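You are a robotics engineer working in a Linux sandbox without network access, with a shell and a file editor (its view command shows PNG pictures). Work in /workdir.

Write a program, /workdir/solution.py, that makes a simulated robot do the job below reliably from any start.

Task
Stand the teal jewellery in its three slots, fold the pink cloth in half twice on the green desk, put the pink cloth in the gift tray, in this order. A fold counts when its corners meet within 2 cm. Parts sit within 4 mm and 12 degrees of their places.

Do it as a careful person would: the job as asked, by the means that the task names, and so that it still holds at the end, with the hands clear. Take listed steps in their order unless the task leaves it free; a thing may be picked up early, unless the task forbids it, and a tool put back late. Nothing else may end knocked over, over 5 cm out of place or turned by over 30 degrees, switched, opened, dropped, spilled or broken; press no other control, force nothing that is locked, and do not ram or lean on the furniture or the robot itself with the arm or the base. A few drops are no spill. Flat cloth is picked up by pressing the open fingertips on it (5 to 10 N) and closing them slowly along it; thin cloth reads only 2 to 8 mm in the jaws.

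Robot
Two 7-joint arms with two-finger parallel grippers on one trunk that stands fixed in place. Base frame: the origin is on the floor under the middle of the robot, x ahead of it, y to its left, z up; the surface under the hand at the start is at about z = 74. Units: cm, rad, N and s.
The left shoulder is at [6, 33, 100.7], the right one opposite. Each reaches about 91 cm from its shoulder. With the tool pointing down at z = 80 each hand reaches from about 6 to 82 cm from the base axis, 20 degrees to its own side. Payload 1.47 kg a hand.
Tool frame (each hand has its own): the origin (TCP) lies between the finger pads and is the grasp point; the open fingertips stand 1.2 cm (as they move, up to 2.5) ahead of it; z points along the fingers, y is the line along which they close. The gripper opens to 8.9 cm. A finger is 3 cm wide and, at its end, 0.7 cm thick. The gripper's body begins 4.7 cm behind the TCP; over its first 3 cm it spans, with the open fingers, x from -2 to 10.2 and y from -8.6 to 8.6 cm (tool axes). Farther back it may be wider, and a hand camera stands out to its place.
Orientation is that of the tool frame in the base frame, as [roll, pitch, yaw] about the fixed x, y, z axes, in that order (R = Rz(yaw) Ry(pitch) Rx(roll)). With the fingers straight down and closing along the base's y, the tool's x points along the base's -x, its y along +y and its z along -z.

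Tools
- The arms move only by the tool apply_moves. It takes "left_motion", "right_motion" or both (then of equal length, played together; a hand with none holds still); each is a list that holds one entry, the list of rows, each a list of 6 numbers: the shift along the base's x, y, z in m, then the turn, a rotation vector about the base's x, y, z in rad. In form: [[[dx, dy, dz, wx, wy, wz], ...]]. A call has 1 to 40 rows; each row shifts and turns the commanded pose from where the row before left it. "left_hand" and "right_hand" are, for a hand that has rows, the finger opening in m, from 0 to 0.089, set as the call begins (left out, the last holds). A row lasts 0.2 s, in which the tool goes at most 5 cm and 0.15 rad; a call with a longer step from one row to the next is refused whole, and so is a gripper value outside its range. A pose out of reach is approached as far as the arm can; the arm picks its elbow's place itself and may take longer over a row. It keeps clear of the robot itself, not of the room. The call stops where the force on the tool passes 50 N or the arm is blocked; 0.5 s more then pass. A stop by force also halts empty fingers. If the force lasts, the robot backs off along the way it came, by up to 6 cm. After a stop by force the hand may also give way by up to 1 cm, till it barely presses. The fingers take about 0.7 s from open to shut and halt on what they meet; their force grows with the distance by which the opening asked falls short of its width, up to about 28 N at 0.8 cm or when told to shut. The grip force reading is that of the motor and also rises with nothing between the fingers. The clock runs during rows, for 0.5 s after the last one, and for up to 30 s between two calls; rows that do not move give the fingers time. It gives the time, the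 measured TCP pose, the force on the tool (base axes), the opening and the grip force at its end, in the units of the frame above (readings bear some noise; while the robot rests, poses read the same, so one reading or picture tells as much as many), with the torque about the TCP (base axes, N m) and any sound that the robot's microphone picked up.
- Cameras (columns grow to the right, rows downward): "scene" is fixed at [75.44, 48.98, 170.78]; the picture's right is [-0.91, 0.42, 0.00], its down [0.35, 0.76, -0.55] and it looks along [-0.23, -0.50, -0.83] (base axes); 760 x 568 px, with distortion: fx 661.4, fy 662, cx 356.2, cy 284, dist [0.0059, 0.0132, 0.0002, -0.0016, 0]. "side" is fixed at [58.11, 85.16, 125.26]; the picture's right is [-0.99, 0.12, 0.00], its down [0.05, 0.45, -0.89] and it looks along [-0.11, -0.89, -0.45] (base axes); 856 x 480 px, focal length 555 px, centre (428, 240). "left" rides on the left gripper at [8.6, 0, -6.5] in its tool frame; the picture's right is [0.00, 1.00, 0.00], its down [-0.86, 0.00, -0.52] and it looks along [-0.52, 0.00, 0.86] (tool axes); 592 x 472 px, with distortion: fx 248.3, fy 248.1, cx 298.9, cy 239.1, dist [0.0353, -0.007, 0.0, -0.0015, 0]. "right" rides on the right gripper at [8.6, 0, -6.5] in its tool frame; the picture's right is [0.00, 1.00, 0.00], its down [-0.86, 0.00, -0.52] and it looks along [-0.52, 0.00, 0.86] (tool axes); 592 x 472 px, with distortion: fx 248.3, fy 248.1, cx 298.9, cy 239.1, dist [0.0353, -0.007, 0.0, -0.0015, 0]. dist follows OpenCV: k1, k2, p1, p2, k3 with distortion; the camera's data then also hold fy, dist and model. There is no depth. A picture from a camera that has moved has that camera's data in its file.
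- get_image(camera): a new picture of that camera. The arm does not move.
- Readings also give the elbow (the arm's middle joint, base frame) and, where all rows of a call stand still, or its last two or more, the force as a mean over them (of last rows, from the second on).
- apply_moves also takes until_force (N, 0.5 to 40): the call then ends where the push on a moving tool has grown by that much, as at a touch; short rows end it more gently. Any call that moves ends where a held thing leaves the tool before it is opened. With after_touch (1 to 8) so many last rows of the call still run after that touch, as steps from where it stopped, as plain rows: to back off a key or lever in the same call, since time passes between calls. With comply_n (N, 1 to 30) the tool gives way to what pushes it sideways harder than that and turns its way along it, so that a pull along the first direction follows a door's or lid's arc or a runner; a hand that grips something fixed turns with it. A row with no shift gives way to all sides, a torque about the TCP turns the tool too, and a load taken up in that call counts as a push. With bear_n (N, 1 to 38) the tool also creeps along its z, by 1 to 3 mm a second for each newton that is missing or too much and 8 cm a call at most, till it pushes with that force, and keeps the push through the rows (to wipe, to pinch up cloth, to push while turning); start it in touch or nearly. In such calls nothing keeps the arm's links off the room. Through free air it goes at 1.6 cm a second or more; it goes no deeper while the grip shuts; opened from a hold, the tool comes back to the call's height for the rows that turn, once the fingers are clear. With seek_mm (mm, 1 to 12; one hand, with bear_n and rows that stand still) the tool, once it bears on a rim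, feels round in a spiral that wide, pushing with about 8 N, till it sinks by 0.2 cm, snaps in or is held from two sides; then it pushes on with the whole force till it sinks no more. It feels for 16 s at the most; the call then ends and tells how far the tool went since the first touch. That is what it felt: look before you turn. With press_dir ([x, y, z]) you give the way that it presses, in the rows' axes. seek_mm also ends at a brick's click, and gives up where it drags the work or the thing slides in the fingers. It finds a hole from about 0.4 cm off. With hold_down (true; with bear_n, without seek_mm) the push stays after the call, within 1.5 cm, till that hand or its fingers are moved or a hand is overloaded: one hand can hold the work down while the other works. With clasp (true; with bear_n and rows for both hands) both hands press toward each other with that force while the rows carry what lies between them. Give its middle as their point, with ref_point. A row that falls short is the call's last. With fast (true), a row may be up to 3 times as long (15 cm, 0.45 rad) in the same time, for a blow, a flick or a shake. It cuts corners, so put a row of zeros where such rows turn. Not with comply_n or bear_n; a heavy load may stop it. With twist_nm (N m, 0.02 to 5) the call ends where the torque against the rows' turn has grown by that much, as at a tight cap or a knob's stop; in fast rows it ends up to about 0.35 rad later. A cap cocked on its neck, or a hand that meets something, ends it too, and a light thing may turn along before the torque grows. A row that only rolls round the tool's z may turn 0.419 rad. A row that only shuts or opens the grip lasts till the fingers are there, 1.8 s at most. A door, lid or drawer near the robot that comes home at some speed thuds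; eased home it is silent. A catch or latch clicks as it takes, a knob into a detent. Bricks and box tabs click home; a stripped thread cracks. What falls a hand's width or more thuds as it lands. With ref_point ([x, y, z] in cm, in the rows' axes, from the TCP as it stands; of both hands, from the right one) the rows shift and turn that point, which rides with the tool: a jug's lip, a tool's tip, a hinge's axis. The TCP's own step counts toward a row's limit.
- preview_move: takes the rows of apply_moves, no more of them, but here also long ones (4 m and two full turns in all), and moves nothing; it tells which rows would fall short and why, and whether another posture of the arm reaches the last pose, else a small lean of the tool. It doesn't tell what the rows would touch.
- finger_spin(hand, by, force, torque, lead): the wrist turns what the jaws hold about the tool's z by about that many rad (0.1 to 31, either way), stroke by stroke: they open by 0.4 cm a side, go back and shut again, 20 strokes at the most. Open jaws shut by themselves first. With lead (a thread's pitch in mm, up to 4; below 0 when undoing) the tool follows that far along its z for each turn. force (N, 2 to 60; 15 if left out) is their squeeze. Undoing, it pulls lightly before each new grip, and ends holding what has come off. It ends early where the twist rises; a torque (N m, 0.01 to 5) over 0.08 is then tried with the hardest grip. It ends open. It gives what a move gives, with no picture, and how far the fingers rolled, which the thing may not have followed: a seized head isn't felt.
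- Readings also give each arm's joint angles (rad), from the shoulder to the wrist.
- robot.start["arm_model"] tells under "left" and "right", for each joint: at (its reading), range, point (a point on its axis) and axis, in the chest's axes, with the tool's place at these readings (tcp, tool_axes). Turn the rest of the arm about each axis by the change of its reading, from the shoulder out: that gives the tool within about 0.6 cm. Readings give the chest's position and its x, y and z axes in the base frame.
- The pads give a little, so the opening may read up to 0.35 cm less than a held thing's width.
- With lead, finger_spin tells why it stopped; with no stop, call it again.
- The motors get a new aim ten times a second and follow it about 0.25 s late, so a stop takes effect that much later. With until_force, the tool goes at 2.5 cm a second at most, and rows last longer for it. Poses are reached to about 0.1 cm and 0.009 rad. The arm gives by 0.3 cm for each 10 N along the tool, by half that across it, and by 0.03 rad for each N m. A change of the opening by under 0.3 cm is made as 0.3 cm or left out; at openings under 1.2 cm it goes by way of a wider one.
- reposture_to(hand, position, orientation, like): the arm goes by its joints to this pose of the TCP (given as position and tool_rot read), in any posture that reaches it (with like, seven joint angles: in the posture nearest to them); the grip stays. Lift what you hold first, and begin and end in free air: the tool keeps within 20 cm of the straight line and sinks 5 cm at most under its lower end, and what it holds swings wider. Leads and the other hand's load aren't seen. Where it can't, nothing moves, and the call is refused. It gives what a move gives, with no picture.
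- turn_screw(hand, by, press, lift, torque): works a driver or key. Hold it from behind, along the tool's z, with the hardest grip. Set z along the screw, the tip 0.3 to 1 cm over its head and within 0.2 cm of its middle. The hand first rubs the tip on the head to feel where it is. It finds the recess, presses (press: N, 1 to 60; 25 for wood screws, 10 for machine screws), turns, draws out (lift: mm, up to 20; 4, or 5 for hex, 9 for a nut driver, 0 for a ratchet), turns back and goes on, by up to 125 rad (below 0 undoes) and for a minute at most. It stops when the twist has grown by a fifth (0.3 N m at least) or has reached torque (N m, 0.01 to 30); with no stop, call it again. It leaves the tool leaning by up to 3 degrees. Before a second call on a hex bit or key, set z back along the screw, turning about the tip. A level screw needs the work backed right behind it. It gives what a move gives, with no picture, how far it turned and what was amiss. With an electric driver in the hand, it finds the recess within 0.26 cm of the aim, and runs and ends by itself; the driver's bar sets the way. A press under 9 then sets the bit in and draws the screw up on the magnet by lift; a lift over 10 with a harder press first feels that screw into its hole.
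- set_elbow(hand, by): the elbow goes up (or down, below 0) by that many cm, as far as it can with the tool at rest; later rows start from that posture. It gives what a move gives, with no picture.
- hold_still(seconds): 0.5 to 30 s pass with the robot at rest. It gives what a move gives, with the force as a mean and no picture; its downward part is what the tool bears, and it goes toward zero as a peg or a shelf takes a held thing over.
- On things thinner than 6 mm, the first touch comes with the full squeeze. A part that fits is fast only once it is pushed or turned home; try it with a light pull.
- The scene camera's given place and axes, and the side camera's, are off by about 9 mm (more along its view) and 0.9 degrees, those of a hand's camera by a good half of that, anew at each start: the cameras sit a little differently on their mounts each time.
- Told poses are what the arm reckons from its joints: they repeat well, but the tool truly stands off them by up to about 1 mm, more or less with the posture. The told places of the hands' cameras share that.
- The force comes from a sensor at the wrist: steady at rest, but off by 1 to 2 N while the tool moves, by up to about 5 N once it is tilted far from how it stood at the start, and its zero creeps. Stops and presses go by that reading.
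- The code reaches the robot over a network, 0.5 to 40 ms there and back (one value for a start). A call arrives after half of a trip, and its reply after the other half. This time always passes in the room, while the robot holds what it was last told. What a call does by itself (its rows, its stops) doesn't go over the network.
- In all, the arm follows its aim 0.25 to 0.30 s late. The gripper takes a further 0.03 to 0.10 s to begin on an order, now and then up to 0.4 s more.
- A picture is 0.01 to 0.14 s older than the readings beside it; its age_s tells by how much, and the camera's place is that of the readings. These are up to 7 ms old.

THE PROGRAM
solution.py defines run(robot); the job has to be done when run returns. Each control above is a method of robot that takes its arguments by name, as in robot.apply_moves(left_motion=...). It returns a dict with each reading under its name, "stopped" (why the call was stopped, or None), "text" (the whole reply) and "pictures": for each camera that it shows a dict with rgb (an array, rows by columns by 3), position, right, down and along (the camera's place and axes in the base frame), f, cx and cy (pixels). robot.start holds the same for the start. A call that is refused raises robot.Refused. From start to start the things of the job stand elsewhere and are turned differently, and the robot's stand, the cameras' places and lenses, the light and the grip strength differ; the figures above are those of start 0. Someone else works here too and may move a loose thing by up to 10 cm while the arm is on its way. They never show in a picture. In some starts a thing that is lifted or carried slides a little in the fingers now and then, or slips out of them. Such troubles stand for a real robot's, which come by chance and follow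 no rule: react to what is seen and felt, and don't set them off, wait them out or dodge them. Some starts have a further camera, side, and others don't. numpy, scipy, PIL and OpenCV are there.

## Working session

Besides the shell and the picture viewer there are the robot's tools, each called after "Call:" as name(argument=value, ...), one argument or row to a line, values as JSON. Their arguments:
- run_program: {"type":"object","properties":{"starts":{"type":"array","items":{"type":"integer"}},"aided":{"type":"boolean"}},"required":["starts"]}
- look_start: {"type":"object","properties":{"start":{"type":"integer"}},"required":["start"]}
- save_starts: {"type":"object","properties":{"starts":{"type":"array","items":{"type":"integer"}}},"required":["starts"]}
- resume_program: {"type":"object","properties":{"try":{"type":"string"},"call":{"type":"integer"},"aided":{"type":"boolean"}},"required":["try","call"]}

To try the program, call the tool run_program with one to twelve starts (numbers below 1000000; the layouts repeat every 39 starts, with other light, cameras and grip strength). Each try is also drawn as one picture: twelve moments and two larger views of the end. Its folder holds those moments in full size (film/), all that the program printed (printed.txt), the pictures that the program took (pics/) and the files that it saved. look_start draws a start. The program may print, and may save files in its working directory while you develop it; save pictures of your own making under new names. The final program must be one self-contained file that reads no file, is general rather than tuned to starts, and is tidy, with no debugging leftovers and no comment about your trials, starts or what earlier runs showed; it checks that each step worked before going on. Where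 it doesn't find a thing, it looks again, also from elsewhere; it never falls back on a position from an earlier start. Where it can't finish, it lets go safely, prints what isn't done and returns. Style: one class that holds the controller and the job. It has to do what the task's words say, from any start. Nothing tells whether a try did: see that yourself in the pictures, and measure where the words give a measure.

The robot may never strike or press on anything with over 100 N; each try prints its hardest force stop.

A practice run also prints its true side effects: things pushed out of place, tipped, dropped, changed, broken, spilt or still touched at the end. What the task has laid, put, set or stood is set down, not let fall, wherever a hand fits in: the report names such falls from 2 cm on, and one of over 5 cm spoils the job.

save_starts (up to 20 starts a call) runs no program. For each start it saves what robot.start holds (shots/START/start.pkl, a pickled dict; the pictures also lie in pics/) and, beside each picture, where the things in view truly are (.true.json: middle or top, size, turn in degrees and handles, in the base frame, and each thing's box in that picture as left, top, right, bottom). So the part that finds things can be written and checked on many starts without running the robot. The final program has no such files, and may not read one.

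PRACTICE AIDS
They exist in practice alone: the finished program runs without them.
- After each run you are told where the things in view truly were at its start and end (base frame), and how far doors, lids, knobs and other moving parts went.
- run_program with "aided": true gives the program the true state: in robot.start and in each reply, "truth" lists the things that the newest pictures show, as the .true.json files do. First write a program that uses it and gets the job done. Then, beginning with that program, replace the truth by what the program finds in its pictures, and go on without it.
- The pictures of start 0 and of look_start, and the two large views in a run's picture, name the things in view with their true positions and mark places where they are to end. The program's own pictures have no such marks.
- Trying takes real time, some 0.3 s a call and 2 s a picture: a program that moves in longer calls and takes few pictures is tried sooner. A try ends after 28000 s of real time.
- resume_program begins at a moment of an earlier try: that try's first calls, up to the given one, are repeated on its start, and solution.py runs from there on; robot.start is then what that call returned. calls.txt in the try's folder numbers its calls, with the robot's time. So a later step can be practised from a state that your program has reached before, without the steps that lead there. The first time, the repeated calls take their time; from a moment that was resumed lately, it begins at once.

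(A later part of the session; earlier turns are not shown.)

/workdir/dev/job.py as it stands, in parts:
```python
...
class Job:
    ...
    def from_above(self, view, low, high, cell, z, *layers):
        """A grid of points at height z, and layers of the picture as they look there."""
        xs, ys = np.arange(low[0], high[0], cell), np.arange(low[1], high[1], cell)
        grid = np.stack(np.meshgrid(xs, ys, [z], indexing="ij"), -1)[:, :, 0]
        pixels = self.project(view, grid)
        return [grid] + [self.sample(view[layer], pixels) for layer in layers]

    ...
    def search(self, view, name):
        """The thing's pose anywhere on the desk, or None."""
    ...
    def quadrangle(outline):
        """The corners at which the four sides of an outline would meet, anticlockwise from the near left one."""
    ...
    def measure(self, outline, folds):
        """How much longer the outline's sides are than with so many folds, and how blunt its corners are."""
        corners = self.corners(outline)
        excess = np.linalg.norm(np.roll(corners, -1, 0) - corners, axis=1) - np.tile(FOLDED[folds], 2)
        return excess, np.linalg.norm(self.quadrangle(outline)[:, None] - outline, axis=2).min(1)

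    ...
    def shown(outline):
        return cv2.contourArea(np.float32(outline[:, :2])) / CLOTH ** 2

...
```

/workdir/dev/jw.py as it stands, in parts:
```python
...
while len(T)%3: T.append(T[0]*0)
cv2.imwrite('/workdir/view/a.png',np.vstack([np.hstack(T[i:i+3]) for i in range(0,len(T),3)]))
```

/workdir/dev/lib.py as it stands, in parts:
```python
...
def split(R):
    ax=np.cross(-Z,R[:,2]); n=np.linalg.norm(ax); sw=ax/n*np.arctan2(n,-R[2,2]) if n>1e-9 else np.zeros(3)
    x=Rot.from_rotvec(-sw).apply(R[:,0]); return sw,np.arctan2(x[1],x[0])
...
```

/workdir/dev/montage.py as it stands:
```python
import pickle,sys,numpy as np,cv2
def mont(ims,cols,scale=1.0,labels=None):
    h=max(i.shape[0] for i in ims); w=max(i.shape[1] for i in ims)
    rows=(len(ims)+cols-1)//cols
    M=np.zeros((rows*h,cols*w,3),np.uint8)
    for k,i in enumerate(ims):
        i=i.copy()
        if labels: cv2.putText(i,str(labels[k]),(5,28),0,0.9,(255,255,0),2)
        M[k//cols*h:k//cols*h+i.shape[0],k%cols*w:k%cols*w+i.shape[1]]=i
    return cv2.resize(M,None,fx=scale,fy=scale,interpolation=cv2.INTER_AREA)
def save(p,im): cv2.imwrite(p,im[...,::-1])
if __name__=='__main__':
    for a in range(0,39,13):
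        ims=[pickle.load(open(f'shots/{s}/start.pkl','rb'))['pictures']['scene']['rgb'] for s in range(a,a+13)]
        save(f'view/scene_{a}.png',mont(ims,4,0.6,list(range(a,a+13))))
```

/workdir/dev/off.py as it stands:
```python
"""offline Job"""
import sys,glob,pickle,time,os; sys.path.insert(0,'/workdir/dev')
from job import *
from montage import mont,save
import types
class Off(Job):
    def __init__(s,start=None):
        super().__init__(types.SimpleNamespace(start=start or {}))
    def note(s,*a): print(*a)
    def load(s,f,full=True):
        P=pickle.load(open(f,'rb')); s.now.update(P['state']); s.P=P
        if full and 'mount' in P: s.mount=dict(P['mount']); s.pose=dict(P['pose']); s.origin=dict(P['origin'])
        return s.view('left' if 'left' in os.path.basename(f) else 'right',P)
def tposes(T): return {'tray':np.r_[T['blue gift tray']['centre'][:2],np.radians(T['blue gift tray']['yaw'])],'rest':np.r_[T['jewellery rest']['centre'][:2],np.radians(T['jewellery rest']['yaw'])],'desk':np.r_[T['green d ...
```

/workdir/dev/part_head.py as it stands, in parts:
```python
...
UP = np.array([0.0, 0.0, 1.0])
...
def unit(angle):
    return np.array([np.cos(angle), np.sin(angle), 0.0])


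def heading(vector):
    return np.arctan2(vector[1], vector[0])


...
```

Call:
run_program(
  starts=[507,510,512,516,518,520,523,526,531,535,538,542],
  aided=true,
)

```text
start 507: the program ran to its end; ended at 438 s after 246 calls; force stops 0; side effects: none; picture: runs/123_start507/film.png
truly, at the start (base frame, cm): blue gift tray middle [65.7, -37.5, 75.4], turned -33.0 degrees; teal resin bangle middle [47.2, 20.8, 78.2], turned 95.0 degrees; teal resin ring middle [47.8, 13.4, 76.5], turned 95.0 degrees; teal resin pendant middle [48.3, 8.1, 76.7], turned 95.0 degrees; pink cloth middle [68.1, 21.7, 75.5], its own corners [[70.0, 11.8, 74.1], [63.8, 19.8, 74.2], [74.2, 33.5, 74.4], [70.9, 28.4, 74.6]], 25% lying open; green desk top [64.9, -6.2, 74.0], turned -90.0 degrees; gift tray top [63.7, -40.6, 74.4], turned -33.0 degrees; jewellery rest middle [47.6, 15.5, 75.0], turned -85.0 degrees
truly, at the end (base frame, cm): blue gift tray middle [65.7, -37.5, 75.4], turned -33.0 degrees; teal resin bangle middle [47.1, -17.2, 78.2], turned 95.0 degrees; teal resin ring middle [47.7, -24.8, 76.5], turned 95.0 degrees; teal resin pendant middle [48.1, -30.1, 76.7], turned 94.0 degrees; pink cloth middle [56.3, 16.6, 74.2], its own corners [[70.3, 31.3, 74.6], [41.8, 30.8, 74.1], [41.8, 2.5, 74.1], [69.8, 2.4, 74.3]], 94% lying open; green desk top [64.9, -6.2, 74.0], turned -90.0 degrees; gift tray top [63.7, -40.6, 74.4], turned -33.0 degrees; jewellery rest middle [47.5, -22.8, 75.0], turned -85.0 degrees
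truly, parts that move: door lever turns from 0 (shut) to 40 (open) degrees: -0 at the start, -0 to -0 on the way, -0 at the end
0.24 .54 .88 .86 .83 .87 .27 .65

start 510: the program ran to its end; ended at 457 s after 249 calls; force stops 0; side effects: none; picture: runs/123_start510/film.png
truly, at the start (base frame, cm): blue gift tray middle [50.3, -32.3, 75.4], turned -14.0 degrees; teal resin bangle middle [37.0, 15.5, 78.2], turned 96.0 degrees; teal resin ring middle [37.7, 8.1, 76.5], turned 96.0 degrees; teal resin pendant middle [38.2, 2.8, 76.7], turned 96.0 degrees; pink cloth middle [61.0, 11.0, 75.7], its own corners [[67.9, 5.0, 74.1], [58.1, 7.6, 74.1], [59.4, 23.1, 75.2], [66.7, 21.3, 74.1]], 27% lying open; green desk top [54.9, -11.2, 74.0], turned -90.0 degrees; gift tray top [49.5, -35.9, 74.4], turned -14.0 degrees; jewellery rest middle [37.5, 10.3, 75.0], turned -84.0 degrees
truly, at the end (base frame, cm): blue gift tray middle [50.3, -32.3, 75.4], turned -14.0 degrees; teal resin bangle middle [66.8, -36.0, 78.2], turned 81.0 degrees; teal resin ring middle [65.6, -43.2, 76.5], turned 81.0 degrees; teal resin pendant middle [64.7, -48.6, 76.7], turned 80.0 degrees; pink cloth middle [49.5, 6.6, 74.3], its own corners [[63.8, -7.6, 74.1], [61.1, 18.4, 74.2], [35.5, 16.0, 74.7], [34.9, -6.5, 74.6]], 87% lying open; green desk top [54.9, -11.2, 74.0], turned -90.0 degrees; gift tray top [49.5, -35.9, 74.4], turned -14.0 degrees; jewellery rest middle [66.0, -41.2, 75.0], turned -99.0 degrees; door lever middle [82.2, 51.2, 102.1], turned to -0.0 degrees (shut 0.0, open 40.0)
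truly, parts that move: door lever turns from 0 (shut) to 40 (open) degrees: -0 at the start, -0 to -0 on the way, -0 at the end
0.25 .27 .47 .83 .84 .97 .87 .85

start 512: the program ran to its end; ended at 555 s after 294 calls; force stops 0; side effects: none; picture: runs/123_start512/film.png
truly, at the start (base frame, cm): blue gift tray middle [66.2, -60.1, 75.4], turned 92.0 degrees; teal resin bangle middle [48.0, 9.7, 78.2], turned 124.0 degrees; teal resin ring middle [52.2, 3.5, 76.5], turned 124.0 degrees; teal resin pendant middle [55.1, -0.9, 76.7], turned 124.0 degrees; pink cloth middle [70.9, 4.3, 76.0], its own corners [[71.6, -5.4, 74.1], [65.2, 2.2, 74.1], [75.2, 13.6, 74.1], [70.5, 11.5, 76.1]], 19% lying open; green desk top [64.9, -21.2, 74.0], turned -90.0 degrees; gift tray top [69.9, -59.9, 74.4], turned 92.0 degrees; jewellery rest middle [50.9, 5.3, 75.0], turned -56.0 degrees
truly, at the end (base frame, cm): blue gift tray middle [66.2, -60.1, 75.4], turned 92.0 degrees; teal resin bangle middle [46.8, -30.5, 78.2], turned -176.0 degrees; teal resin ring middle [54.2, -30.0, 76.5], turned -176.0 degrees; teal resin pendant middle [59.5, -29.6, 76.7], turned -176.0 degrees; pink cloth middle [69.9, -60.2, 75.3], its own corners [[63.6, -53.3, 75.1], [63.3, -53.8, 77.2], [64.0, -54.2, 75.1], [63.5, -54.6, 75.4]], 22% lying open; green desk top [64.9, -21.2, 74.0], turned -90.0 degrees; gift tray top [69.9, -59.9, 74.4], turned 92.0 degrees; jewellery rest middle [52.0, -30.1, 75.0], turned 4.0 degrees
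truly, parts that move: door lever turns from 0 (shut) to 40 (open) degrees: -0 at the start, -0 to -0 on the way, -0 at the end
0.17 .48 .73 .46 .45 .42 .96 .97 .99 F1=0.6 .51 F2=2.6 .27 E=1.8 .26 .22 P=2.2

start 516: the program ran to its end; ended at 477 s after 258 calls; force stops 0; side effects: none; picture: runs/123_start516/film.png
truly, at the start (base frame, cm): blue gift tray middle [73.8, -28.4, 75.4], turned 50.0 degrees; teal resin bangle middle [55.8, 21.9, 78.2], turned 89.0 degrees; teal resin ring middle [55.7, 14.5, 76.5], turned 89.0 degrees; teal resin pendant middle [55.7, 9.2, 76.7], turned 89.0 degrees; pink cloth middle [76.6, 14.3, 75.8], its own corners [[83.7, 7.4, 74.1], [74.1, 12.8, 74.2], [75.2, 26.1, 74.1], [84.8, 22.6, 74.1]], 24% lying open; green desk top [74.9, -1.2, 74.0], turned -90.0 degrees; gift tray top [76.6, -30.8, 74.4], turned 50.0 degrees; jewellery rest middle [55.8, 16.7, 75.0], turned -91.0 degrees
truly, at the end (base frame, cm): blue gift tray middle [73.8, -28.4, 75.4], turned 50.0 degrees; teal resin bangle middle [67.8, -4.1, 78.2], turned 0.0 degrees; teal resin ring middle [59.9, -4.1, 76.5], turned 0.0 degrees; teal resin pendant middle [54.7, -4.1, 76.7], turned 0.0 degrees; pink cloth middle [57.8, 23.8, 74.6], its own corners [[59.5, 9.7, 74.3], [64.6, 16.7, 74.1], [65.9, 36.9, 74.4], [54.1, 36.9, 74.9]], 52% lying open; green desk top [74.9, -1.2, 74.0], turned -90.0 degrees; gift tray top [76.6, -30.8, 74.4], turned 50.0 degrees; jewellery rest middle [62.0, -4.2, 75.0], turned 180.0 degrees
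truly, parts that move: door lever turns from 0 (shut) to 40 (open) degrees: -0 at the start, -0 to -0 on the way, -0 at the end
0.23 .18 .16 .2 .27 .29 .39

start 518: the program ran to its end; ended at 523 s after 279 calls; force stops 0; side effects: none; picture: runs/123_start518/film.png
truly, at the start (base frame, cm): blue gift tray middle [52.9, -24.8, 75.4], turned -137.0 degrees; teal resin bangle middle [43.0, 14.8, 78.2], turned 88.0 degrees; teal resin ring middle [42.8, 7.4, 76.5], turned 88.0 degrees; teal resin pendant middle [42.6, 2.1, 76.7], turned 88.0 degrees; pink cloth middle [56.4, 11.7, 76.0], its own corners [[62.9, 4.3, 74.1], [53.4, 9.0, 74.2], [58.7, 21.4, 74.1], [53.5, 20.6, 76.4]], 18% lying open; green desk top [49.9, -6.2, 74.0], turned -90.0 degrees; gift tray top [50.4, -22.0, 74.4], turned -137.0 degrees; jewellery rest middle [42.8, 9.5, 75.0], turned -92.0 degrees
truly, at the end (base frame, cm): blue gift tray middle [52.9, -24.8, 75.4], turned -137.0 degrees; teal resin bangle middle [29.8, -16.9, 78.2], turned 88.0 degrees; teal resin ring middle [29.5, -24.9, 76.5], turned 88.0 degrees; teal resin pendant middle [29.4, -30.0, 76.7], turned 88.0 degrees; pink cloth middle [50.7, -22.4, 75.3], its own corners [[51.6, -14.5, 76.0], [50.0, -13.5, 75.4], [50.5, -13.5, 74.9], [49.6, -14.3, 74.6]], 23% lying open; green desk top [49.9, -6.2, 74.0], turned -90.0 degrees; gift tray top [50.4, -22.0, 74.4], turned -137.0 degrees; jewellery rest middle [29.6, -22.7, 75.0], turned -92.0 degrees
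truly, parts that move: door lever turns from 0 (shut) to 40 (open) degrees: -0 at the start, -0 to -0 on the way, -0 at the end
0.16 .23 .37 .5 .9 .84 .97 .98 F1=1.3 .49 F2=2.6 .26 E=2.2 .23 .23 P=2.4

start 520: the program ran to its end; ended at 582 s after 309 calls; force stops 0; side effects: none; picture: runs/123_start520/film.png
truly, at the start (base frame, cm): blue gift tray middle [65.6, -38.8, 75.4], turned 0.0 degrees; teal resin bangle middle [66.0, 25.8, 78.2], turned 58.0 degrees; teal resin ring middle [62.1, 19.5, 76.5], turned 58.0 degrees; teal resin pendant middle [59.3, 15.0, 76.7], turned 58.0 degrees; pink cloth middle [74.1, 12.8, 75.6], its own corners [[75.5, 2.4, 74.1], [68.8, 10.1, 74.1], [80.5, 24.0, 74.1], [72.9, 20.6, 75.8]], 23% lying open; green desk top [74.9, -6.2, 74.0], turned -90.0 degrees; gift tray top [65.6, -42.5, 74.4], turned 0.0 degrees; jewellery rest middle [63.3, 21.4, 75.0], turned -122.0 degrees
truly, at the end (base frame, cm): blue gift tray middle [65.6, -38.8, 75.4], turned 0.0 degrees; teal resin bangle middle [69.3, -15.5, 78.2], turned -2.0 degrees; teal resin ring middle [61.5, -15.2, 76.5], turned -2.0 degrees; teal resin pendant middle [56.3, -15.0, 76.7], turned -2.0 degrees; pink cloth middle [54.8, 3.4, 75.3], its own corners [[60.9, 1.3, 74.6], [61.1, 9.0, 74.1], [62.2, -0.5, 74.7], [59.9, 1.6, 74.1]], 19% lying open; green desk top [74.9, -6.2, 74.0], turned -90.0 degrees; gift tray top [65.6, -42.5, 74.4], turned 0.0 degrees; jewellery rest middle [63.5, -15.3, 75.0], turned 178.0 degrees
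truly, parts that move: door lever turns from 0 (shut) to 40 (open) degrees: -0 at the start, -0 to -0 on the way, -0 at the end
0.23 .24 .44 .84 .85 .89 .9 .96 .96 F1=1.8 .48 F2=1.2 .25 E=8.1 .18 x

start 523: the program ran to its end; ended at 334 s after 180 calls; force stops 0; side effects: none; picture: runs/123_start523/film.png
truly, at the start (base frame, cm): blue gift tray middle [56.1, -21.0, 75.4], turned 147.0 degrees; teal resin bangle middle [45.3, 25.0, 78.2], turned 65.0 degrees; teal resin ring middle [42.2, 18.3, 76.5], turned 65.0 degrees; teal resin pendant middle [40.0, 13.5, 76.7], turned 65.0 degrees; pink cloth middle [52.6, 15.0, 75.7], its own corners [[55.4, 4.5, 74.1], [47.5, 10.3, 74.1], [55.8, 26.1, 74.1], [56.9, 23.7, 74.1]], 22% lying open; green desk top [54.9, -11.2, 74.0], turned -90.0 degrees; gift tray top [58.1, -17.9, 74.4], turned 147.0 degrees; jewellery rest middle [43.1, 20.3, 75.0], turned -115.0 degrees
truly, at the end (base frame, cm): blue gift tray middle [56.1, -21.0, 75.4], turned 147.0 degrees; teal resin bangle middle [37.1, -33.3, 78.2], turned 126.0 degrees; teal resin ring middle [41.6, -39.7, 76.5], turned 126.0 degrees; teal resin pendant middle [44.8, -44.1, 76.7], turned 126.0 degrees; pink cloth middle [58.5, -19.1, 75.4], its own corners [[58.2, -10.3, 75.0], [57.4, -9.7, 75.6], [57.3, -11.5, 74.5], [56.5, -10.5, 76.4]], 23% lying open; green desk top [54.9, -11.2, 74.0], turned -90.0 degrees; gift tray top [58.1, -17.9, 74.4], turned 147.0 degrees; jewellery rest middle [40.4, -38.0, 75.0], turned -54.0 degrees
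truly, parts that move: door lever turns from 0 (shut) to 40 (open) degrees: -0 at the start, -0 to -0 on the way, -0 at the end
0.2 .65 .97 .99 F1=0.6 .5 F2=2.9 .25 E=2.2 .24 .22 P=2.3

start 526: the program ran to its end; ended at 354 s after 191 calls; force stops 0; side effects: none; picture: runs/123_start526/film.png
truly, at the start (base frame, cm): blue gift tray middle [60.0, -41.0, 75.4], turned -141.0 degrees; teal resin bangle middle [48.5, 9.8, 78.2], turned 62.0 degrees; teal resin ring middle [45.0, 3.3, 76.5], turned 62.0 degrees; teal resin pendant middle [42.5, -1.4, 76.7], turned 62.0 degrees; pink cloth middle [65.9, 0.9, 75.9], its own corners [[66.3, -8.5, 74.1], [59.4, 1.6, 75.1], [71.8, 9.8, 74.1], [66.8, 7.7, 76.1]], 20% lying open; green desk top [59.9, -16.2, 74.0], turned -90.0 degrees; gift tray top [57.7, -38.1, 74.4], turned -141.0 degrees; jewellery rest middle [46.0, 5.2, 75.0], turned -118.0 degrees
truly, at the end (base frame, cm): blue gift tray middle [60.0, -41.0, 75.4], turned -141.0 degrees; teal resin bangle middle [51.9, -20.6, 78.2], turned 33.0 degrees; teal resin ring middle [45.3, -24.8, 76.5], turned 33.0 degrees; teal resin pendant middle [40.9, -27.7, 76.7], turned 33.0 degrees; pink cloth middle [57.1, -39.3, 76.0], its own corners [[58.3, -31.0, 74.4], [58.4, -31.0, 74.7], [58.0, -30.7, 74.5], [58.4, -29.6, 76.0]], 18% lying open; green desk top [59.9, -16.2, 74.0], turned -90.0 degrees; gift tray top [57.7, -38.1, 74.4], turned -141.0 degrees; jewellery rest middle [47.0, -23.7, 75.0], turned -147.0 degrees
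truly, parts that move: door lever turns from 0 (shut) to 40 (open) degrees: -0 at the start, -0 to -0 on the way, -0 at the end
0.18 .62 .95 .99 F1=1.3 .49 F2=2.3 .26 E=0.9 .25 .19 x P=2.1

start 531: the program ran to its end; ended at 472 s after 252 calls; force stops 0; side effects: none; picture: runs/123_start531/film.png
truly, at the start (base frame, cm): blue gift tray middle [60.5, -39.5, 75.4], turned 18.0 degrees; teal resin bangle middle [42.6, 9.2, 78.2], turned 124.0 degrees; teal resin ring middle [46.7, 3.1, 76.5], turned 124.0 degrees; teal resin pendant middle [49.7, -1.3, 76.7], turned 124.0 degrees; pink cloth middle [64.7, 2.7, 75.5], its own corners [[70.2, -6.0, 74.1], [60.1, -1.4, 74.1], [66.4, 15.5, 74.1], [68.8, 13.3, 74.1]], 27% lying open; green desk top [59.9, -16.2, 74.0], turned -90.0 degrees; gift tray top [61.7, -43.0, 74.4], turned 18.0 degrees; jewellery rest middle [45.5, 4.9, 75.0], turned -56.0 degrees
truly, at the end (base frame, cm): blue gift tray middle [60.5, -39.5, 75.4], turned 18.0 degrees; teal resin bangle middle [40.7, -33.5, 78.2], turned 94.0 degrees; teal resin ring middle [41.2, -40.9, 76.5], turned 94.0 degrees; teal resin pendant middle [41.6, -46.2, 76.7], turned 94.0 degrees; pink cloth middle [66.0, 2.3, 74.6], its own corners [[63.0, 16.5, 74.1], [66.0, 13.1, 74.1], [69.0, -14.4, 74.5], [65.9, -10.0, 74.1]], 32% lying open; green desk top [59.9, -16.2, 74.0], turned -90.0 degrees; gift tray top [61.7, -43.0, 74.4], turned 18.0 degrees; door lever middle [87.2, 46.2, 102.1], turned to -0.0 degrees (shut 0.0, open 40.0); jewellery rest middle [41.1, -38.7, 75.0], turned -86.0 degrees
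truly, parts that move: door lever turns from 0 (shut) to 40 (open) degrees: -0 at the start, -0 to -0 on the way, -0 at the end
0.26 .85 .9 .94 .99 F1=1.1 .51 F2=4.0 .26 x E=8.1 .23 x .24 .27

start 535: the program ran to its end; ended at 346 s after 187 calls; force stops 0; side effects: none; picture: runs/123_start535/film.png
truly, at the start (base frame, cm): blue gift tray middle [60.8, -22.6, 75.4], turned -87.0 degrees; teal resin bangle middle [44.7, 15.6, 78.2], turned 114.0 degrees; teal resin ring middle [47.7, 8.8, 76.5], turned 114.0 degrees; teal resin pendant middle [49.8, 3.9, 76.7], turned 114.0 degrees; pink cloth middle [64.2, 14.6, 75.9], its own corners [[70.9, 2.9, 74.1], [61.6, 11.3, 74.0], [66.2, 25.7, 74.1], [61.0, 23.4, 76.0]], 23% lying open; green desk top [59.9, -16.2, 74.0], turned -90.0 degrees; gift tray top [57.1, -22.8, 74.4], turned -87.0 degrees; jewellery rest middle [46.8, 10.8, 75.0], turned -66.0 degrees
truly, at the end (base frame, cm): blue gift tray middle [60.8, -22.6, 75.4], turned -87.0 degrees; teal resin bangle middle [40.2, -27.7, 78.2], turned 99.0 degrees; teal resin ring middle [41.3, -35.0, 76.5], turned 99.0 degrees; teal resin pendant middle [42.1, -40.3, 76.7], turned 99.0 degrees; pink cloth middle [58.0, -23.3, 75.2], its own corners [[51.8, -15.7, 76.0], [51.9, -16.6, 74.5], [51.2, -16.8, 75.1], [51.4, -16.8, 75.2]], 24% lying open; green desk top [59.9, -16.2, 74.0], turned -90.0 degrees; gift tray top [57.1, -22.8, 74.4], turned -87.0 degrees; jewellery rest middle [41.0, -32.8, 75.0], turned -81.0 degrees
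truly, parts that move: door lever turns from 0 (shut) to 40 (open) degrees: -0 at the start, -0 to -0 on the way, -0 at the end
0.21 .56 .95 .98 .99 F1=0.8 .51 F2=2.4 .27 E=2.0 .24 .24 P=1.8

start 538: the program ran to its end; ended at 482 s after 265 calls; force stops 0; side effects: none; picture: runs/123_start538/film.png
truly, at the start (base frame, cm): blue gift tray middle [56.5, -36.8, 75.4], turned -7.0 degrees; teal resin bangle middle [48.3, 17.1, 78.2], turned 73.0 degrees; teal resin ring middle [46.1, 10.0, 76.5], turned 73.0 degrees; teal resin pendant middle [44.5, 4.9, 76.7], turned 73.0 degrees; pink cloth middle [61.5, 12.2, 75.7], its own corners [[62.5, 1.9, 74.1], [55.5, 10.9, 74.2], [65.6, 21.6, 74.1], [68.3, 19.9, 74.1]], 25% lying open; green desk top [59.9, -11.2, 74.0], turned -90.0 degrees; gift tray top [56.1, -40.5, 74.4], turned -7.0 degrees; jewellery rest middle [46.7, 12.1, 75.0], turned -107.0 degrees
truly, at the end (base frame, cm): blue gift tray middle [56.5, -36.8, 75.4], turned -7.0 degrees; teal resin bangle middle [73.3, -15.7, 78.2], turned -2.0 degrees; teal resin ring middle [66.1, -15.5, 76.5], turned -2.0 degrees; teal resin pendant middle [60.8, -15.3, 76.7], turned -2.0 degrees; pink cloth middle [48.1, 3.8, 75.0], its own corners [[52.6, 4.8, 75.2], [52.5, 11.5, 74.1], [54.3, 10.2, 74.1], [42.1, 2.9, 74.6]], 25% lying open; green desk top [59.9, -11.2, 74.0], turned -90.0 degrees; gift tray top [56.1, -40.5, 74.4], turned -7.0 degrees; jewellery rest middle [68.1, -15.6, 75.0], turned 178.0 degrees
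truly, parts that move: door lever turns from 0 (shut) to 40 (open) degrees: -0 at the start, -0 to -0 on the way, -0 at the end
0.14 .14 .14 .43 .82 .96 .99 F1=0.1 .49 F2=1.6 .26 E=10.8 .26 x .22

start 542: the program ran to its end; ended at 354 s after 184 calls; force stops 0; side effects: none; picture: runs/123_start542/film.png
truly, at the start (base frame, cm): blue gift tray middle [71.8, -16.5, 75.4], turned 21.0 degrees; teal resin bangle middle [55.2, 23.2, 78.2], turned 118.0 degrees; teal resin ring middle [58.7, 16.7, 76.5], turned 118.0 degrees; teal resin pendant middle [61.2, 12.0, 76.7], turned 118.0 degrees; pink cloth middle [72.9, 22.4, 75.9], its own corners [[76.3, 13.1, 74.1], [67.9, 20.2, 74.1], [75.6, 34.0, 74.1], [73.7, 31.6, 77.1]], 22% lying open; green desk top [69.9, -6.2, 74.0], turned -90.0 degrees; gift tray top [73.1, -20.0, 74.4], turned 21.0 degrees; jewellery rest middle [57.7, 18.6, 75.0], turned -62.0 degrees
truly, at the end (base frame, cm): blue gift tray middle [71.8, -16.5, 75.4], turned 21.0 degrees; teal resin bangle middle [51.3, -17.4, 78.2], turned 118.0 degrees; teal resin ring middle [55.0, -24.3, 76.5], turned 118.0 degrees; teal resin pendant middle [57.5, -29.0, 76.7], turned 118.0 degrees; pink cloth middle [73.3, -19.7, 75.4], its own corners [[69.1, -27.8, 74.6], [69.8, -28.3, 75.2], [69.1, -27.9, 75.0], [69.4, -26.3, 74.9]], 23% lying open; green desk top [69.9, -6.2, 74.0], turned -90.0 degrees; gift tray top [73.1, -20.0, 74.4], turned 21.0 degrees; jewellery rest middle [54.0, -22.5, 75.0], turned -62.0 degrees
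0.2 .53 .97 .98 .98 .99 F1=1.7 .48 F2=2.6 .25 E=2.5 .22 x .24 P=2.1
```

```bash
cd /workdir; cat > dev/t_cg.py <<'EOF'
import sys,glob,re,numpy as np,ast
np.set_printoptions(precision=1,suppress=True,linewidth=200)
for run in sorted(glob.glob(f'/workdir/runs/{sys.argv[1]}*')):
    L=[l for l in open(run+'/log.txt') if not l.startswith('   ')]; st=None; rows=[]
    d=np.array([1,1,0])/2**.5; n=np.array([-1,1,0])/2**.5
    for l in L:
        m=re.search(r'R (even_up|pack) (begin|end)',l)
        if m and m[2]=='begin': st=m[1]; k=0; print(run[-3:],st,'before',end=' '); X=top-top.mean(0); print('a',X@d,'c',X@n,'z',top[:,2]-74)
        elif m: st=None; print('      ',l[l.index('[['):].strip())
        if ' TOP ' in l: top=np.array(ast.literal_eval(re.search(r'\[\[.*?\]\]',l)[0]))
        if st and 'peek' in l:
            C=np.array(ast.literal_eval(re.search(r'\[\[.*?\]\]',l)[0])); k+=1
            h=re.findall(r'\[([-\d. ]+)\]',l)
            if h and k in(2,3): f=np.array(h[-1].split(),float)[:3]; X=C-f; print('      ',('','push','shut','hang')[k],'a',X@d,'c',X@n,'z',X[:,2]) if k==2 or st=='even_up' else 0
            elif k==1: X=C-C.mean(0); print('       push a',X@d,'c',X@n,'z',C[:,2]-74, 'moved',((C-top).mean(0)@d).round(1))
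EOF
python3 dev/t_cg.py 123 | cut -c1-130
```

```text
512 even_up before a [-0.   0.1 -0.1  0. ] c [ 1.5  0.4 -1.1 -0.7] z [0.1 0.8 0.1 0.5]
       push a [-0.2 -0.2  0.4  0. ] c [ 1.7  0.4 -1.3 -0.8] z [0.1 0.8 0.1 0.2] moved 2.1
       shut a [1.2 1.  1.5 1.5] c [-0.1 -0.  -0.1 -0.1] z [0.3 2.5 0.  0.4]
       hang a [1.2 1.1 1.3 1.5] c [-0.  -0.  -0.1 -0.1] z [ 0.4  2.6 -0.   0.5]
       [[-0.6, 0.3], [-0.2, -0.1], [0.5, 0.0], [0.2, -0.3]] z [0.1 1.7 0.1 0.7] max 1.1 top 2.5
512 pack before a [-0.2 -0.2  0.4 -0. ] c [ 0.6  0.1 -0.4 -0.4] z [0.1 1.7 0.1 0.7]
       push a [-0.1 -0.2  0.2  0.1] c [ 0.7  0.1 -0.3 -0.6] z [0.1 1.6 0.1 0.6] moved 0.7
       shut a [-0.8 -0.2 -0.1  0.2] c [ 0.1 -0.1 -0.  -0. ] z [1.  3.  0.1 1.2]
       [[0.0, 0.7], [-0.3, 0.2], [0.4, -0.2], [-0.1, -0.6]] z [1.1 3.2 1.1 1.4] max 1.3 top 3.7
518 even_up before a [-0.3  0.1 -0.1  0.3] c [ 1.6 -0.3 -0.9 -0.5] z [0.7 1.1 0.1 0.2]
       push a [ 0.1 -0.3  0.   0.2] c [ 2.  -0.2 -1.2 -0.6] z [0.7 1.1 0.1 0.1] moved 1.6
       shut a [1.7 0.6 0.6 1. ] c [-0.1 -0.1 -0.1 -0.1] z [2.1 2.2 0.1 0.8]
       hang a [1.7 0.6 0.6 1. ] c [-0.1 -0.1 -0.1 -0.2] z [2.1 2.2 0.1 0.8]
       [[-0.4, 0.9], [0.1, -0.8], [-0.4, 0.2], [0.6, -0.3]] z [1.6 1.4 0.1 0.1] max 1.7 top 3.1
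518 pack before a [ 0.3 -0.4 -0.1  0.2] c [ 0.9 -0.6  0.4 -0.7] z [1.6 1.4 0.1 0.1]
       push a [ 0.2 -0.1 -0.2  0.1] c [ 1.3 -0.8  0.4 -0.8] z [1.2 1.  0.1 0.1] moved 0.2
       shut a [ 0.4 -0.3 -0.7  0.2] c [-0.  -0.   0.1 -0.1] z [1.9 1.5 0.8 0.1]
       [[1.2, -0.6], [-0.4, 0.4], [0.1, 0.4], [-0.8, -0.4]] z [2.  1.4 0.9 0.6] max 2.0 top 3.7
520 even_up before a [-0.7  0.1  0.2  0.3] c [ 0.5 -0.1 -0.3 -0.2] z [0.3 0.1 0.6 0.3]
       push a [-0.4 -0.1  0.2  0.3] c [ 0.7 -0.1 -0.4 -0.2] z [0.2 0.1 0.6 0.2] moved 1.8
       shut a [-0.8 -0.5 -0.3 -0.2] c [-0.1 -0.   0.1 -0. ] z [0.7 0.1 0.7 0.5]
       hang a [-1.  -2.9 -0.5 -0.4] c [-0.1 -1.2  0.1  0. ] z [  0.3 -21.    0.5   0.3]
       [[-1.9, -1.4], [5.2, 2.4], [-2.0, -0.5], [-1.5, -0.6]] z [0.7 0.1 0.4 0.2] max 8.1 top 4.8
523 even_up before a [ 0.2  0.  -0.3  0. ] c [ 1.7 -0.6 -1.1 -0. ] z [0.1 0.5 0.1 0.5]
       push a [ 0.2 -0.2  0.2 -0.2] c [ 2.2 -1.  -1.4  0.1] z [0.1 0.1 0.  0.6] moved 1.7
       shut a [0.2 0.6 1.7 0.7] c [ 0.2  0.  -0.2 -0.2] z [0.2 0.  0.  2.4]
       hang a [0.2 0.6 1.6 0.9] c [ 0.1 -0.  -0.4 -0.1] z [ 0.2  0.  -0.2  2.7]
       [[-0.9, 0.5], [-0.1, -0.5], [0.9, -0.1], [-0.1, 0.0]] z [0.1 0.3 0.1 2.1] max 1.9 top 2.9
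523 pack before a [-0.2 -0.4  0.6 -0. ] c [ 1.  -0.3 -0.7  0.1] z [0.1 0.3 0.1 2.1]
       push a [-0.1 -0.6  0.6  0.1] c [ 1.1 -0.4 -0.8  0.1] z [0.1 0.9 0.1 2.5] moved 0.7
       shut a [ 0.3 -0.3  1.7  0.6] c [ 0.  -0.1 -0.3  0. ] z [0.  1.1 0.  2.7]
       [[0.9, 0.2], [0.1, 0.8], [-0.0, -1.0], [-0.8, 0.0]] z [1.  1.6 0.5 2.4] max 1.8 top 3.7
526 even_up before a [-0.4  0.9 -0.3 -0.3] c [ 1.3  0.2 -1.  -0.5] z [0.1 0.1 0.2 0.3]
       push a [-0.1  0.6 -0.2 -0.3] c [ 1.7  0.1 -1.4 -0.4] z [0.1 0.1 0.3 0.3] moved 1.7
       shut a [0.4 1.1 0.4 0.4] c [-0.1 -0.1  0.  -0.1] z [0.1 0.1 0.  0.3]
       hang a [0.5 1.2 0.3 0.5] c [-0. -0. -0. -0.] z [0.2 0.2 0.1 0.3]
       [[-0.1, 0.1], [-0.1, 0.4], [0.1, -0.4], [0.0, -0.2]] z [0.1 0.1 0.1 0.8] max 0.8 top 1.9
526 pack before a [ 0.   0.2 -0.2 -0.1] c [ 0.1  0.4 -0.4 -0.1] z [0.1 0.1 0.1 0.8]
       push a [ 0.1  0.3 -0.2 -0.1] c [ 0.1  0.4 -0.3 -0.2] z [0.1 0.1 0.1 0.8] moved 1.0
       shut a [ 0.5  0.6  0.1 -0.7] c [ 0.   0.1 -0.1 -0. ] z [0.1 0.2 0.3 1.8]
       [[0.0, -0.4], [0.1, -0.4], [-0.3, -0.1], [0.1, 1.0]] z [0.4 0.7 0.5 2. ] max 1.4 top 4.7
531 even_up before a [-0.1  0.8 -0.5 -0.2] c [ 2.8 -0.8 -1.2 -0.9] z [0.1 0.1 0.1 0.1]
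       push a [ 1.4 -0.3 -0.2 -0.8] c [ 2.4 -0.7 -1.3 -0.5] z [0.1 0.1 0.  0.1] moved 1.1
       shut a [1.8 1.4 1.4 1.4] c [ 0.2 -0.5 -0.6 -0.5] z [0.2 0.  0.1 0.3]
       hang a [-9.3 -7.2  1.5  1.4] c [-0.8 -3.7 -0.3 -0.2] z [-21.9 -21.7   0.2   0.3]
       [[1.3, 0.9], [4.8, 0.1], [-2.8, -0.8], [-3.3, -0.2]] z [0.1 0.2 0.1 0.1] max 8.1 top 3.3
535 even_up before a [-0.2 -0.  -0.2  0.4] c [ 1.4 -0.5 -0.9 -0. ] z [0.8 0.1 0.1 0.4]
       push a [-0.  -0.  -0.   0.1] c [ 1.6 -0.7 -1.   0. ] z [1.4 0.1 0.1 0.7] moved 1.9
       shut a [0.8 0.6 0.4 0.9] c [-0.   0.1  0.1 -0. ] z [1.8 0.1 0.1 0.5]
       hang a [0.7 0.6 0.4 0.9] c [ 0.  0.  0. -0.] z [1.8 0.1 0.2 0.5]
       [[-0.6, 0.2], [0.1, 0.2], [0.2, -0.2], [0.2, -0.0]] z [1.9 0.1 0.4 0.8] max 1.0 top 2.3
535 pack before a [-0.4  0.2  0.   0.1] c [ 0.6  0.  -0.4 -0.2] z [1.9 0.1 0.4 0.8]
       push a [-0.3  0.2 -0.1  0.2] c [ 0.6  0.  -0.3 -0.3] z [1.9 0.2 0.5 0.8] moved 0.4
       shut a [ 0.   0.1 -0.2  0.2] c [ 0.1  0.  -0.1  0. ] z [2.4 0.7 1.2 1.3]
       [[0.2, 0.8], [0.3, -0.1], [-0.4, -0.3], [-0.2, -0.3]] z [2.  0.5 1.1 1.2] max 1.3 top 3.0
538 even_up before a [-0.6 -0.6  0.4  0.7] c [-0.4 -0.5  0.4  0.5] z [0.3 0.1 0.1 0.1]
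       push a [-0.2 -0.3  0.2  0.3] c [-0.3 -0.5  0.3  0.5] z [0.4 0.1 0.2 0.1] moved 2.0
       shut a [-0.6 -0.6  0.1  0. ] c [-0.1 -0.1 -0.2  0. ] z [2.3 0.9 0.2 0.1]
       hang a [-0.8 -0.7  0.3 -4.1] c [ 0.1 -0.1 -0.  -3. ] z [  2.3   0.8   0.  -21.6]
       [[-2.7, -0.2], [-2.4, 0.0], [-2.7, 1.2], [7.9, -1.1]] z [0.9 0.1 0.1 0.2] max 10.8 top 3.4
542 even_up before a [-0.5  0.6 -0.7  0.7] c [ 0.9 -0.5 -0.8  0.5] z [0.1 1.9 0.1 0.2]
       push a [-0.8  0.9 -0.4  0.3] c [ 1.  -0.4 -1.1  0.5] z [0.1 2.  0.1 0.1] moved 2.3
       shut a [1.2 0.8 0.4 2. ] c [0.2 0.1 0.1 0.3] z [0.7 2.1 0.4 0.5]
       hang a [ 0.7 -0.5  0.2  1.5] c [0.1 0.1 0.  0.3] z [1.2 2.3 0.5 1.3]
       [[0.3, 0.1], [0.1, -0.9], [-0.5, -0.2], [0.2, 1.1]] z [0.4 1.8 0.1 0.3] max 2.0 top 3.3
542 pack before a [ 0.2 -0.6 -0.5  0.9] c [-0.1 -0.7  0.2  0.6] z [0.4 1.8 0.1 0.3]
       push a [ 0.2 -0.4 -0.5  0.7] c [-0.1 -0.7 -0.1  0.8] z [0.3 1.  0.1 0.2] moved 0.7
       shut a [-0.9 -1.1 -0.8  0.6] c [ 0.1 -0.1 -0.1  0.1] z [0.7 1.  0.7 0.9]
       [[-0.2, -0.2], [0.5, -0.7], [-0.2, -0.3], [0.1, 1.3]] z [0.6 1.2 1.  0.9] max 2.0 top 4.1
```

```bash
cd /workdir; cat > dev/t_f3.py <<'EOF'
import sys,glob,re,numpy as np,ast
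np.set_printoptions(precision=1,suppress=True,linewidth=200,sign=' ',floatmode='fixed')
A=[]
for run in sorted(sum((glob.glob(f'/workdir/runs/{a}*') for a in sys.argv[1:]),[])):
    L=[l for l in open(run+'/log.txt') if not l.startswith('   ')]; st=None; pk=[]
    for l in L:
        if ' TOP ' in l: top=np.array(ast.literal_eval(re.search(r'\[\[.*?\]\]',l)[0]))
        if 'peek' in l: pk.append(np.array(ast.literal_eval(re.search(r'\[\[.*?\]\]',l)[0])))
        if 'R first_fold begin' in l:
            o=np.argsort((np.arctan2(*(top-top.mean(0))[:,1::-1].T)-np.pi/2)%(2*np.pi)); flat=top[o]; sh=(np.linalg.norm(flat[0]-flat[2])-np.linalg.norm(flat[1]-flat[3]))/2**.5
        if 'R second_fold begin' in l: f1=top[o]; pk=[]
        if 'R second_fold end' in l and len(pk)>1:
            X=np.array(ast.literal_eval(re.search(r'\[\[.*?\]\]',l)[0]))[o]; H=pk[0][o]; H=H-H.mean(0); Y=pk[1][o]; Y=Y-Y.mean(0)
            print(run[-12:-9],run[-3:],o,f'sh{sh:5.1f}','F1 far',(f1[0]-f1[3])[:2],'near',(f1[1]-f1[2])[:2],'| hang y',H[:,1],'z',H[:,2],'| laid x',Y[:,0],'y',Y[:,1],'| x',X[:,0],'y',X[:,1]); A.append(np.r_[X[:,0],X[:,1],(f1[0]-f1[3])[:2],(f1[1]-f1[2])[:2],H[:,1],H[:,2]])
A=np.array(A); print('mean',A.mean(0)); print('sd  ',A.std(0))
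EOF
python3 dev/t_f3.py 120 123
```

```text
120 464 [ 1  0  3  2] sh  0.4 F1 far [ 0.1 -0.1] near [-0.1  1.6] | hang y [-0.5  1.7  0.5 -1.8] z [-0.3 -0.6 -0.4  1.3] | laid x [-0.2 -0.5 -0.6  1.3] y [-0.4  1.4  0.4 -1.4] | x [-0.1 -0.5 -0.6  1.3] y [-0.4  1.4  0.4 -1.4]
120 469 [ 0  3  2  1] sh  0.5 F1 far [ 0.8  0.5] near [ 0.6  0.4] | hang y [ 1.0 -0.0 -1.3  0.4] z [-1.2  0.5  0.8 -0.0] | laid x [-0.9  0.1  0.0  0.6] y [ 1.5 -0.8 -1.3  0.7] | x [-0.8  0.1  0.0  0.7] y [ 1.4 -0.8 -1.3  0.7]
120 473 [ 3  0  1  2] sh -0.3 F1 far [-1.0  0.8] near [-0.2  0.6] | hang y [ 0.0  1.2  0.3 -1.5] z [-0.2 -1.0  0.5  0.7] | laid x [ 0.3 -1.4 -0.2  1.3] y [ 0.5  1.5  0.1 -2.0] | x [ 0.2 -1.4 -0.1  1.2] y [ 0.6  1.5 -0.0 -1.9]
120 479 [ 0  3  2  1] sh  0.3 F1 far [ 0.5  1.8] near [ 0.6  0.2] | hang y [ 1.9 -0.5 -0.9 -0.5] z [-0.5  0.1  0.3  0.1] | laid x [-0.9  0.1 -0.0  0.9] y [ 1.2 -0.4 -0.6 -0.2] | x [-0.9  0.1 -0.1  0.9] y [ 1.2 -0.4 -0.6 -0.2]
120 481 [ 2  1  0  3] sh  0.7 F1 far [ 1.4  0.1] near [ 0.9  0.7] | hang y [ 0.7  1.0 -1.8  0.0] z [-1.2 -0.6  0.7  1.1] | laid x [-0.2 -1.3 -0.1  1.6] y [-0.0  1.2 -1.9  0.8] | x [-0.2 -1.4 -0.1  1.6] y [-0.1  1.2 -2.0  0.8]
120 483 [ 1  2  3  0] sh  0.1 F1 far [ 0.0  0.2] near [-0.3  0.6] | hang y [-0.4  1.0 -0.5 -0.2] z [ 0.3 -0.9  0.4  0.3] | laid x [ 0.7 -1.2 -0.0  0.7] y [-0.3  0.9 -0.1 -0.4] | x [ 0.7 -1.2 -0.0  0.7] y [-0.3  0.9 -0.1 -0.4]
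120 491 [ 3  0  1  2] sh -0.2 F1 far [-0.2  0.2] near [-0.2 -0.2] | hang y [-0.1  1.1 -0.4 -0.7] z [-0.4 -0.6  1.4 -0.3] | laid x [ 0.2 -0.8  0.0  0.5] y [-0.3  1.1  0.0 -0.9] | x [ 0.2 -0.8  0.0  0.5] y [-0.3  1.1  0.0 -0.8]
120 492 [ 0  3  2  1] sh  0.3 F1 far [ 0.9  0.9] near [ 0.7  0.1] | hang y [ 0.3  0.4 -0.6 -0.2] z [-1.1  0.4  0.7  0.0] | laid x [-0.9  0.0  0.1  0.6] y [ 0.3  0.3 -0.3 -0.2] | x [-0.8  0.0  0.2  0.6] y [ 0.3  0.2 -0.4 -0.2]
120 495 [ 2  1  0  3] sh  0.1 F1 far [ 0.4  0.2] near [ 0.1  0.5] | hang y [-0.2  0.7 -0.1 -0.6] z [-0.2  0.0  0.0  0.1] | laid x [-0.0 -0.3 -0.4  0.8] y [ 0.0  0.5  0.0 -0.5] | x [ 0.1 -0.3 -0.4  0.8] y [ 0.0  0.5  0.0 -0.5]
123 512 [ 3  0  1  2] sh -0.4 F1 far [-0.4  0.5] near [-0.5  0.4] | hang y [-0.5  1.3  0.2 -0.9] z [ 0.4 -1.1  0.5  0.3] | laid x [ 0.6 -1.1 -0.1  0.7] y [-0.5  1.1  0.3 -1.0] | x [ 0.5 -1.1 -0.2  0.7] y [-0.5  1.0  0.3 -0.9]
123 518 [ 3  0  1  2] sh -1.2 F1 far [-0.8  0.0] near [-1.0  0.9] | hang y [ 0.0  1.0 -0.5 -0.7] z [ 0.4 -1.3  0.7  0.1] | laid x [ 0.5 -1.4  0.3  0.5] y [-0.2  1.0 -0.0 -0.8] | x [ 0.5 -1.4  0.2  0.5] y [-0.1  1.0 -0.1 -0.7]
123 520 [ 0  3  2  1] sh  0.7 F1 far [ 1.8  0.2] near [ 1.2 -0.2] | hang y [-0.5  0.0  0.4  0.0] z [-0.8  0.3  0.3  0.0] | laid x [-0.6  0.1  0.0  0.4] y [-0.2  0.3  0.2 -0.2] | x [-0.9  0.4  0.4  0.1] y [-0.1  0.1 -0.1  0.0]
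123 523 [ 1  0  3  2] sh -0.6 F1 far [-0.4  0.4] near [-0.5  0.4] | hang y [-0.7  1.5  0.5 -1.4] z [ 0.1 -0.8  0.7  0.0] | laid x [ 0.4 -1.1  0.0  0.5] y [-0.4  1.4  0.0 -1.0] | x [ 0.4 -1.1  0.0  0.5] y [-0.4  1.4  0.0 -1.0]
123 526 [ 1  0  3  2] sh -0.4 F1 far [-0.5  1.2] near [-0.4  0.9] | hang y [ 1.0  0.6 -0.8 -0.7] z [ 0.3 -1.1  0.7  0.2] | laid x [ 0.5 -1.2  0.2  0.5] y [ 0.8  0.7 -0.5 -0.9] | x [ 0.5 -1.2  0.1  0.5] y [ 0.8  0.7 -0.5 -0.9]
123 531 [ 0  3  2  1] sh  0.5 F1 far [ 1.1  0.1] near [ 0.7  0.4] | hang y [ 1.8 -0.6 -1.3  0.1] z [-2.3  0.7  1.0  0.7] | laid x [-2.0  0.5  0.5  1.2] y [ 2.1 -1.0 -1.5  0.2] | x [-2.1  0.5  0.5  1.1] y [ 1.9 -0.8 -1.2  0.0]
123 535 [ 1  0  3  2] sh -0.8 F1 far [-0.2  0.3] near [-0.8  0.2] | hang y [-0.3  0.9  0.1 -0.8] z [ 0.1 -0.9  0.6  0.2] | laid x [ 0.3 -1.1  0.4  0.5] y [-0.4  0.8  0.2 -0.8] | x [ 0.3 -1.1  0.3  0.5] y [-0.4  0.8  0.2 -0.8]
123 538 [ 2  1  0  3] sh -0.3 F1 far [ 0.1  0.1] near [ 0.0  0.1] | hang y [ 0.5 -0.7 -0.8  1.1] z [-0.3  0.2  0.3 -0.2] | laid x [ 0.6 -0.5 -0.6  0.7] y [ 0.7 -0.9 -0.8  1.0] | x [ 0.0 -0.1 -0.2  0.1] y [ 0.5 -0.8 -0.6  0.8]
123 542 [ 3  0  1  2] sh -0.9 F1 far [-0.8  1.1] near [-1.7 -0.2] | hang y [ 0.5  0.0  0.4 -0.9] z [-0.1 -0.2  0.7 -0.5] | laid x [ 0.4 -0.7 -0.3  0.5] y [ 0.6 -0.1  0.7 -1.2] | x [ 0.1 -1.0  0.8  0.1] y [ 0.8  0.2  0.0 -1.1]
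mean [-0.1 -0.6  0.0  0.7  0.3  0.5 -0.3 -0.5  0.2  0.5 -0.0  0.4  0.3  0.6 -0.4 -0.5 -0.4 -0.4  0.5  0.2]
sd   [ 0.7  0.6  0.3  0.4  0.7  0.8  0.6  0.7  0.8  0.5  0.7  0.4  0.7  0.7  0.7  0.7  0.7  0.6  0.4  0.4]
```

```bash
cd /workdir/dev; cat > t_notch.py <<'EOF'
from off import *
import glob,pickle,re
j=Off(); ims=[]
for f in sorted(sum((glob.glob(f'/workdir/runs/{r}_*/c*_top.pkl') for r in sys.argv[1:]),[])):
    P=pickle.load(open(f,'rb')); C=P['corners']; o=P['outline']
    if o is None or len(C)<4: continue
    g=np.linalg.norm(C[:,None,:2]-C[:,:2],axis=2).max()
    if g>5 or not 0.19<j.shown(o)<0.31: continue
    Q=j.quadrangle(o); k=np.argmin(np.linalg.norm(Q-C.mean(0),axis=1)); ex,bl=j.measure(o,2); d=unit(heading(Q[k-2]-Q[k])); X=C-Q[k]; n=np.cross(UP,d)
    print(f.split('runs/')[1][:3],f.split('start')[1][:7],f'gap {g:.1f} lat {np.ptp(X@n):.1f} dia {np.ptp(X@d):.1f} z {np.ptp(C[:,2]):.1f} blunt {bl[k]:.2f} tipdepth {(X@d).mean():.1f}')
    # crop of the raw picture
    v=j.load(f.rsplit('/',1)[0]+f"/p{P['pics'][-1]:03d}_right.pkl") if os.path.exists(f.rsplit('/',1)[0]+f"/p{P['pics'][-1]:03d}_right.pkl") else None
    if v is None: continue
    c=C.mean(0)[:2]; z=o[0,2]; im=np.ascontiguousarray(j.from_above(v,c-5,c+5,0.05,z,'rgb')[1][::-1,::-1].clip(0,255).astype(np.uint8)[...,::-1])
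    px=lambda p:(int((c[1]+5-p[1])*20),int((c[0]+5-p[0])*20))
    for p in o[::2]: cv2.circle(im,px(p),0,(255,255,255),-1)
    for q in C: cv2.circle(im,px(q),2,(255,0,0),-1)
    cv2.circle(im,px(Q[k]),3,(0,255,255),1); cv2.putText(im,f"{f.split('start')[1][:7]} {g:.1f} b{bl[k]:.1f}",(2,12),0,0.45,(0,0,0),1); ims.append(cv2.resize(im,(200,200)))
while len(ims)%8: ims.append(ims[0]*0)
cv2.imwrite('/workdir/view/a.png',np.vstack([np.hstack(ims[i:i+8]) for i in range(0,len(ims),8)]))
EOF
python3 t_notch.py 121 122 123 | awk '{printf "%s%s", $0, (NR%2?"  |  ":"\n")}' | sed 's/tipdepth/td/g'
```

```text
121 327/c02 gap 1.8 lat 1.2 dia 1.4 z 0.1 blunt 0.29 td 0.4  |  121 327/c03 gap 1.9 lat 1.3 dia 1.3 z 0.1 blunt 0.31 td 0.5
121 327/c04 gap 2.6 lat 0.9 dia 2.6 z 0.2 blunt 0.71 td 1.3  |  122 327/c04 gap 2.0 lat 1.5 dia 1.5 z 0.0 blunt 0.31 td 0.5
122 327/c09 gap 1.3 lat 0.7 dia 1.3 z 0.4 blunt 0.20 td 0.1  |  123 512/c11 gap 2.6 lat 2.6 dia 0.2 z 0.7 blunt 1.65 td 1.5
123 512/c12 gap 1.1 lat 1.0 dia 0.7 z 1.6 blunt 0.25 td 0.6  |  123 512/c13 gap 1.3 lat 1.0 dia 0.9 z 2.1 blunt 0.78 td -0.2
123 518/c10 gap 2.5 lat 2.5 dia 0.8 z 1.0 blunt 1.45 td 1.7  |  123 518/c11 gap 1.7 lat 1.7 dia 0.6 z 1.5 blunt 0.90 td 1.3
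123 518/c12 gap 2.0 lat 2.0 dia 1.0 z 1.4 blunt 0.72 td -0.3  |  123 520/c11 gap 1.2 lat 0.9 dia 1.0 z 0.5 blunt 0.66 td 0.9
123 523/c06 gap 2.9 lat 2.9 dia 0.3 z 0.4 blunt 1.75 td 1.6  |  123 523/c07 gap 1.9 lat 1.6 dia 1.0 z 2.0 blunt 0.26 td 0.6
123 523/c08 gap 1.8 lat 1.7 dia 1.7 z 1.9 blunt 0.74 td -0.0  |  123 526/c06 gap 2.3 lat 2.3 dia 1.4 z 0.2 blunt 1.46 td 1.5
123 526/c07 gap 0.8 lat 0.7 dia 0.4 z 0.7 blunt 0.29 td 0.4  |  123 531/c07 gap 4.0 lat 4.0 dia 1.3 z 0.0 blunt 3.31 td 2.9
123 535/c07 gap 2.3 lat 2.3 dia 0.6 z 0.7 blunt 1.32 td 1.5  |  123 535/c08 gap 1.0 lat 0.9 dia 0.6 z 1.8 blunt 0.29 td 0.9
123 535/c09 gap 1.3 lat 1.2 dia 0.7 z 1.5 blunt 0.76 td -0.1  |  123 538/c09 gap 1.6 lat 1.0 dia 1.3 z 0.2 blunt 0.50 td 0.8
123 542/c08 gap 1.9 lat 1.7 dia 1.5 z 1.8 blunt 1.23 td 1.3  |  123 542/c09 gap 2.0 lat 1.4 dia 1.5 z 1.7 blunt 0.42 td 0.6
123 542/c10 gap 2.0 lat 1.3 dia 1.5 z 0.6 blunt 0.77 td 0.9  |  
```

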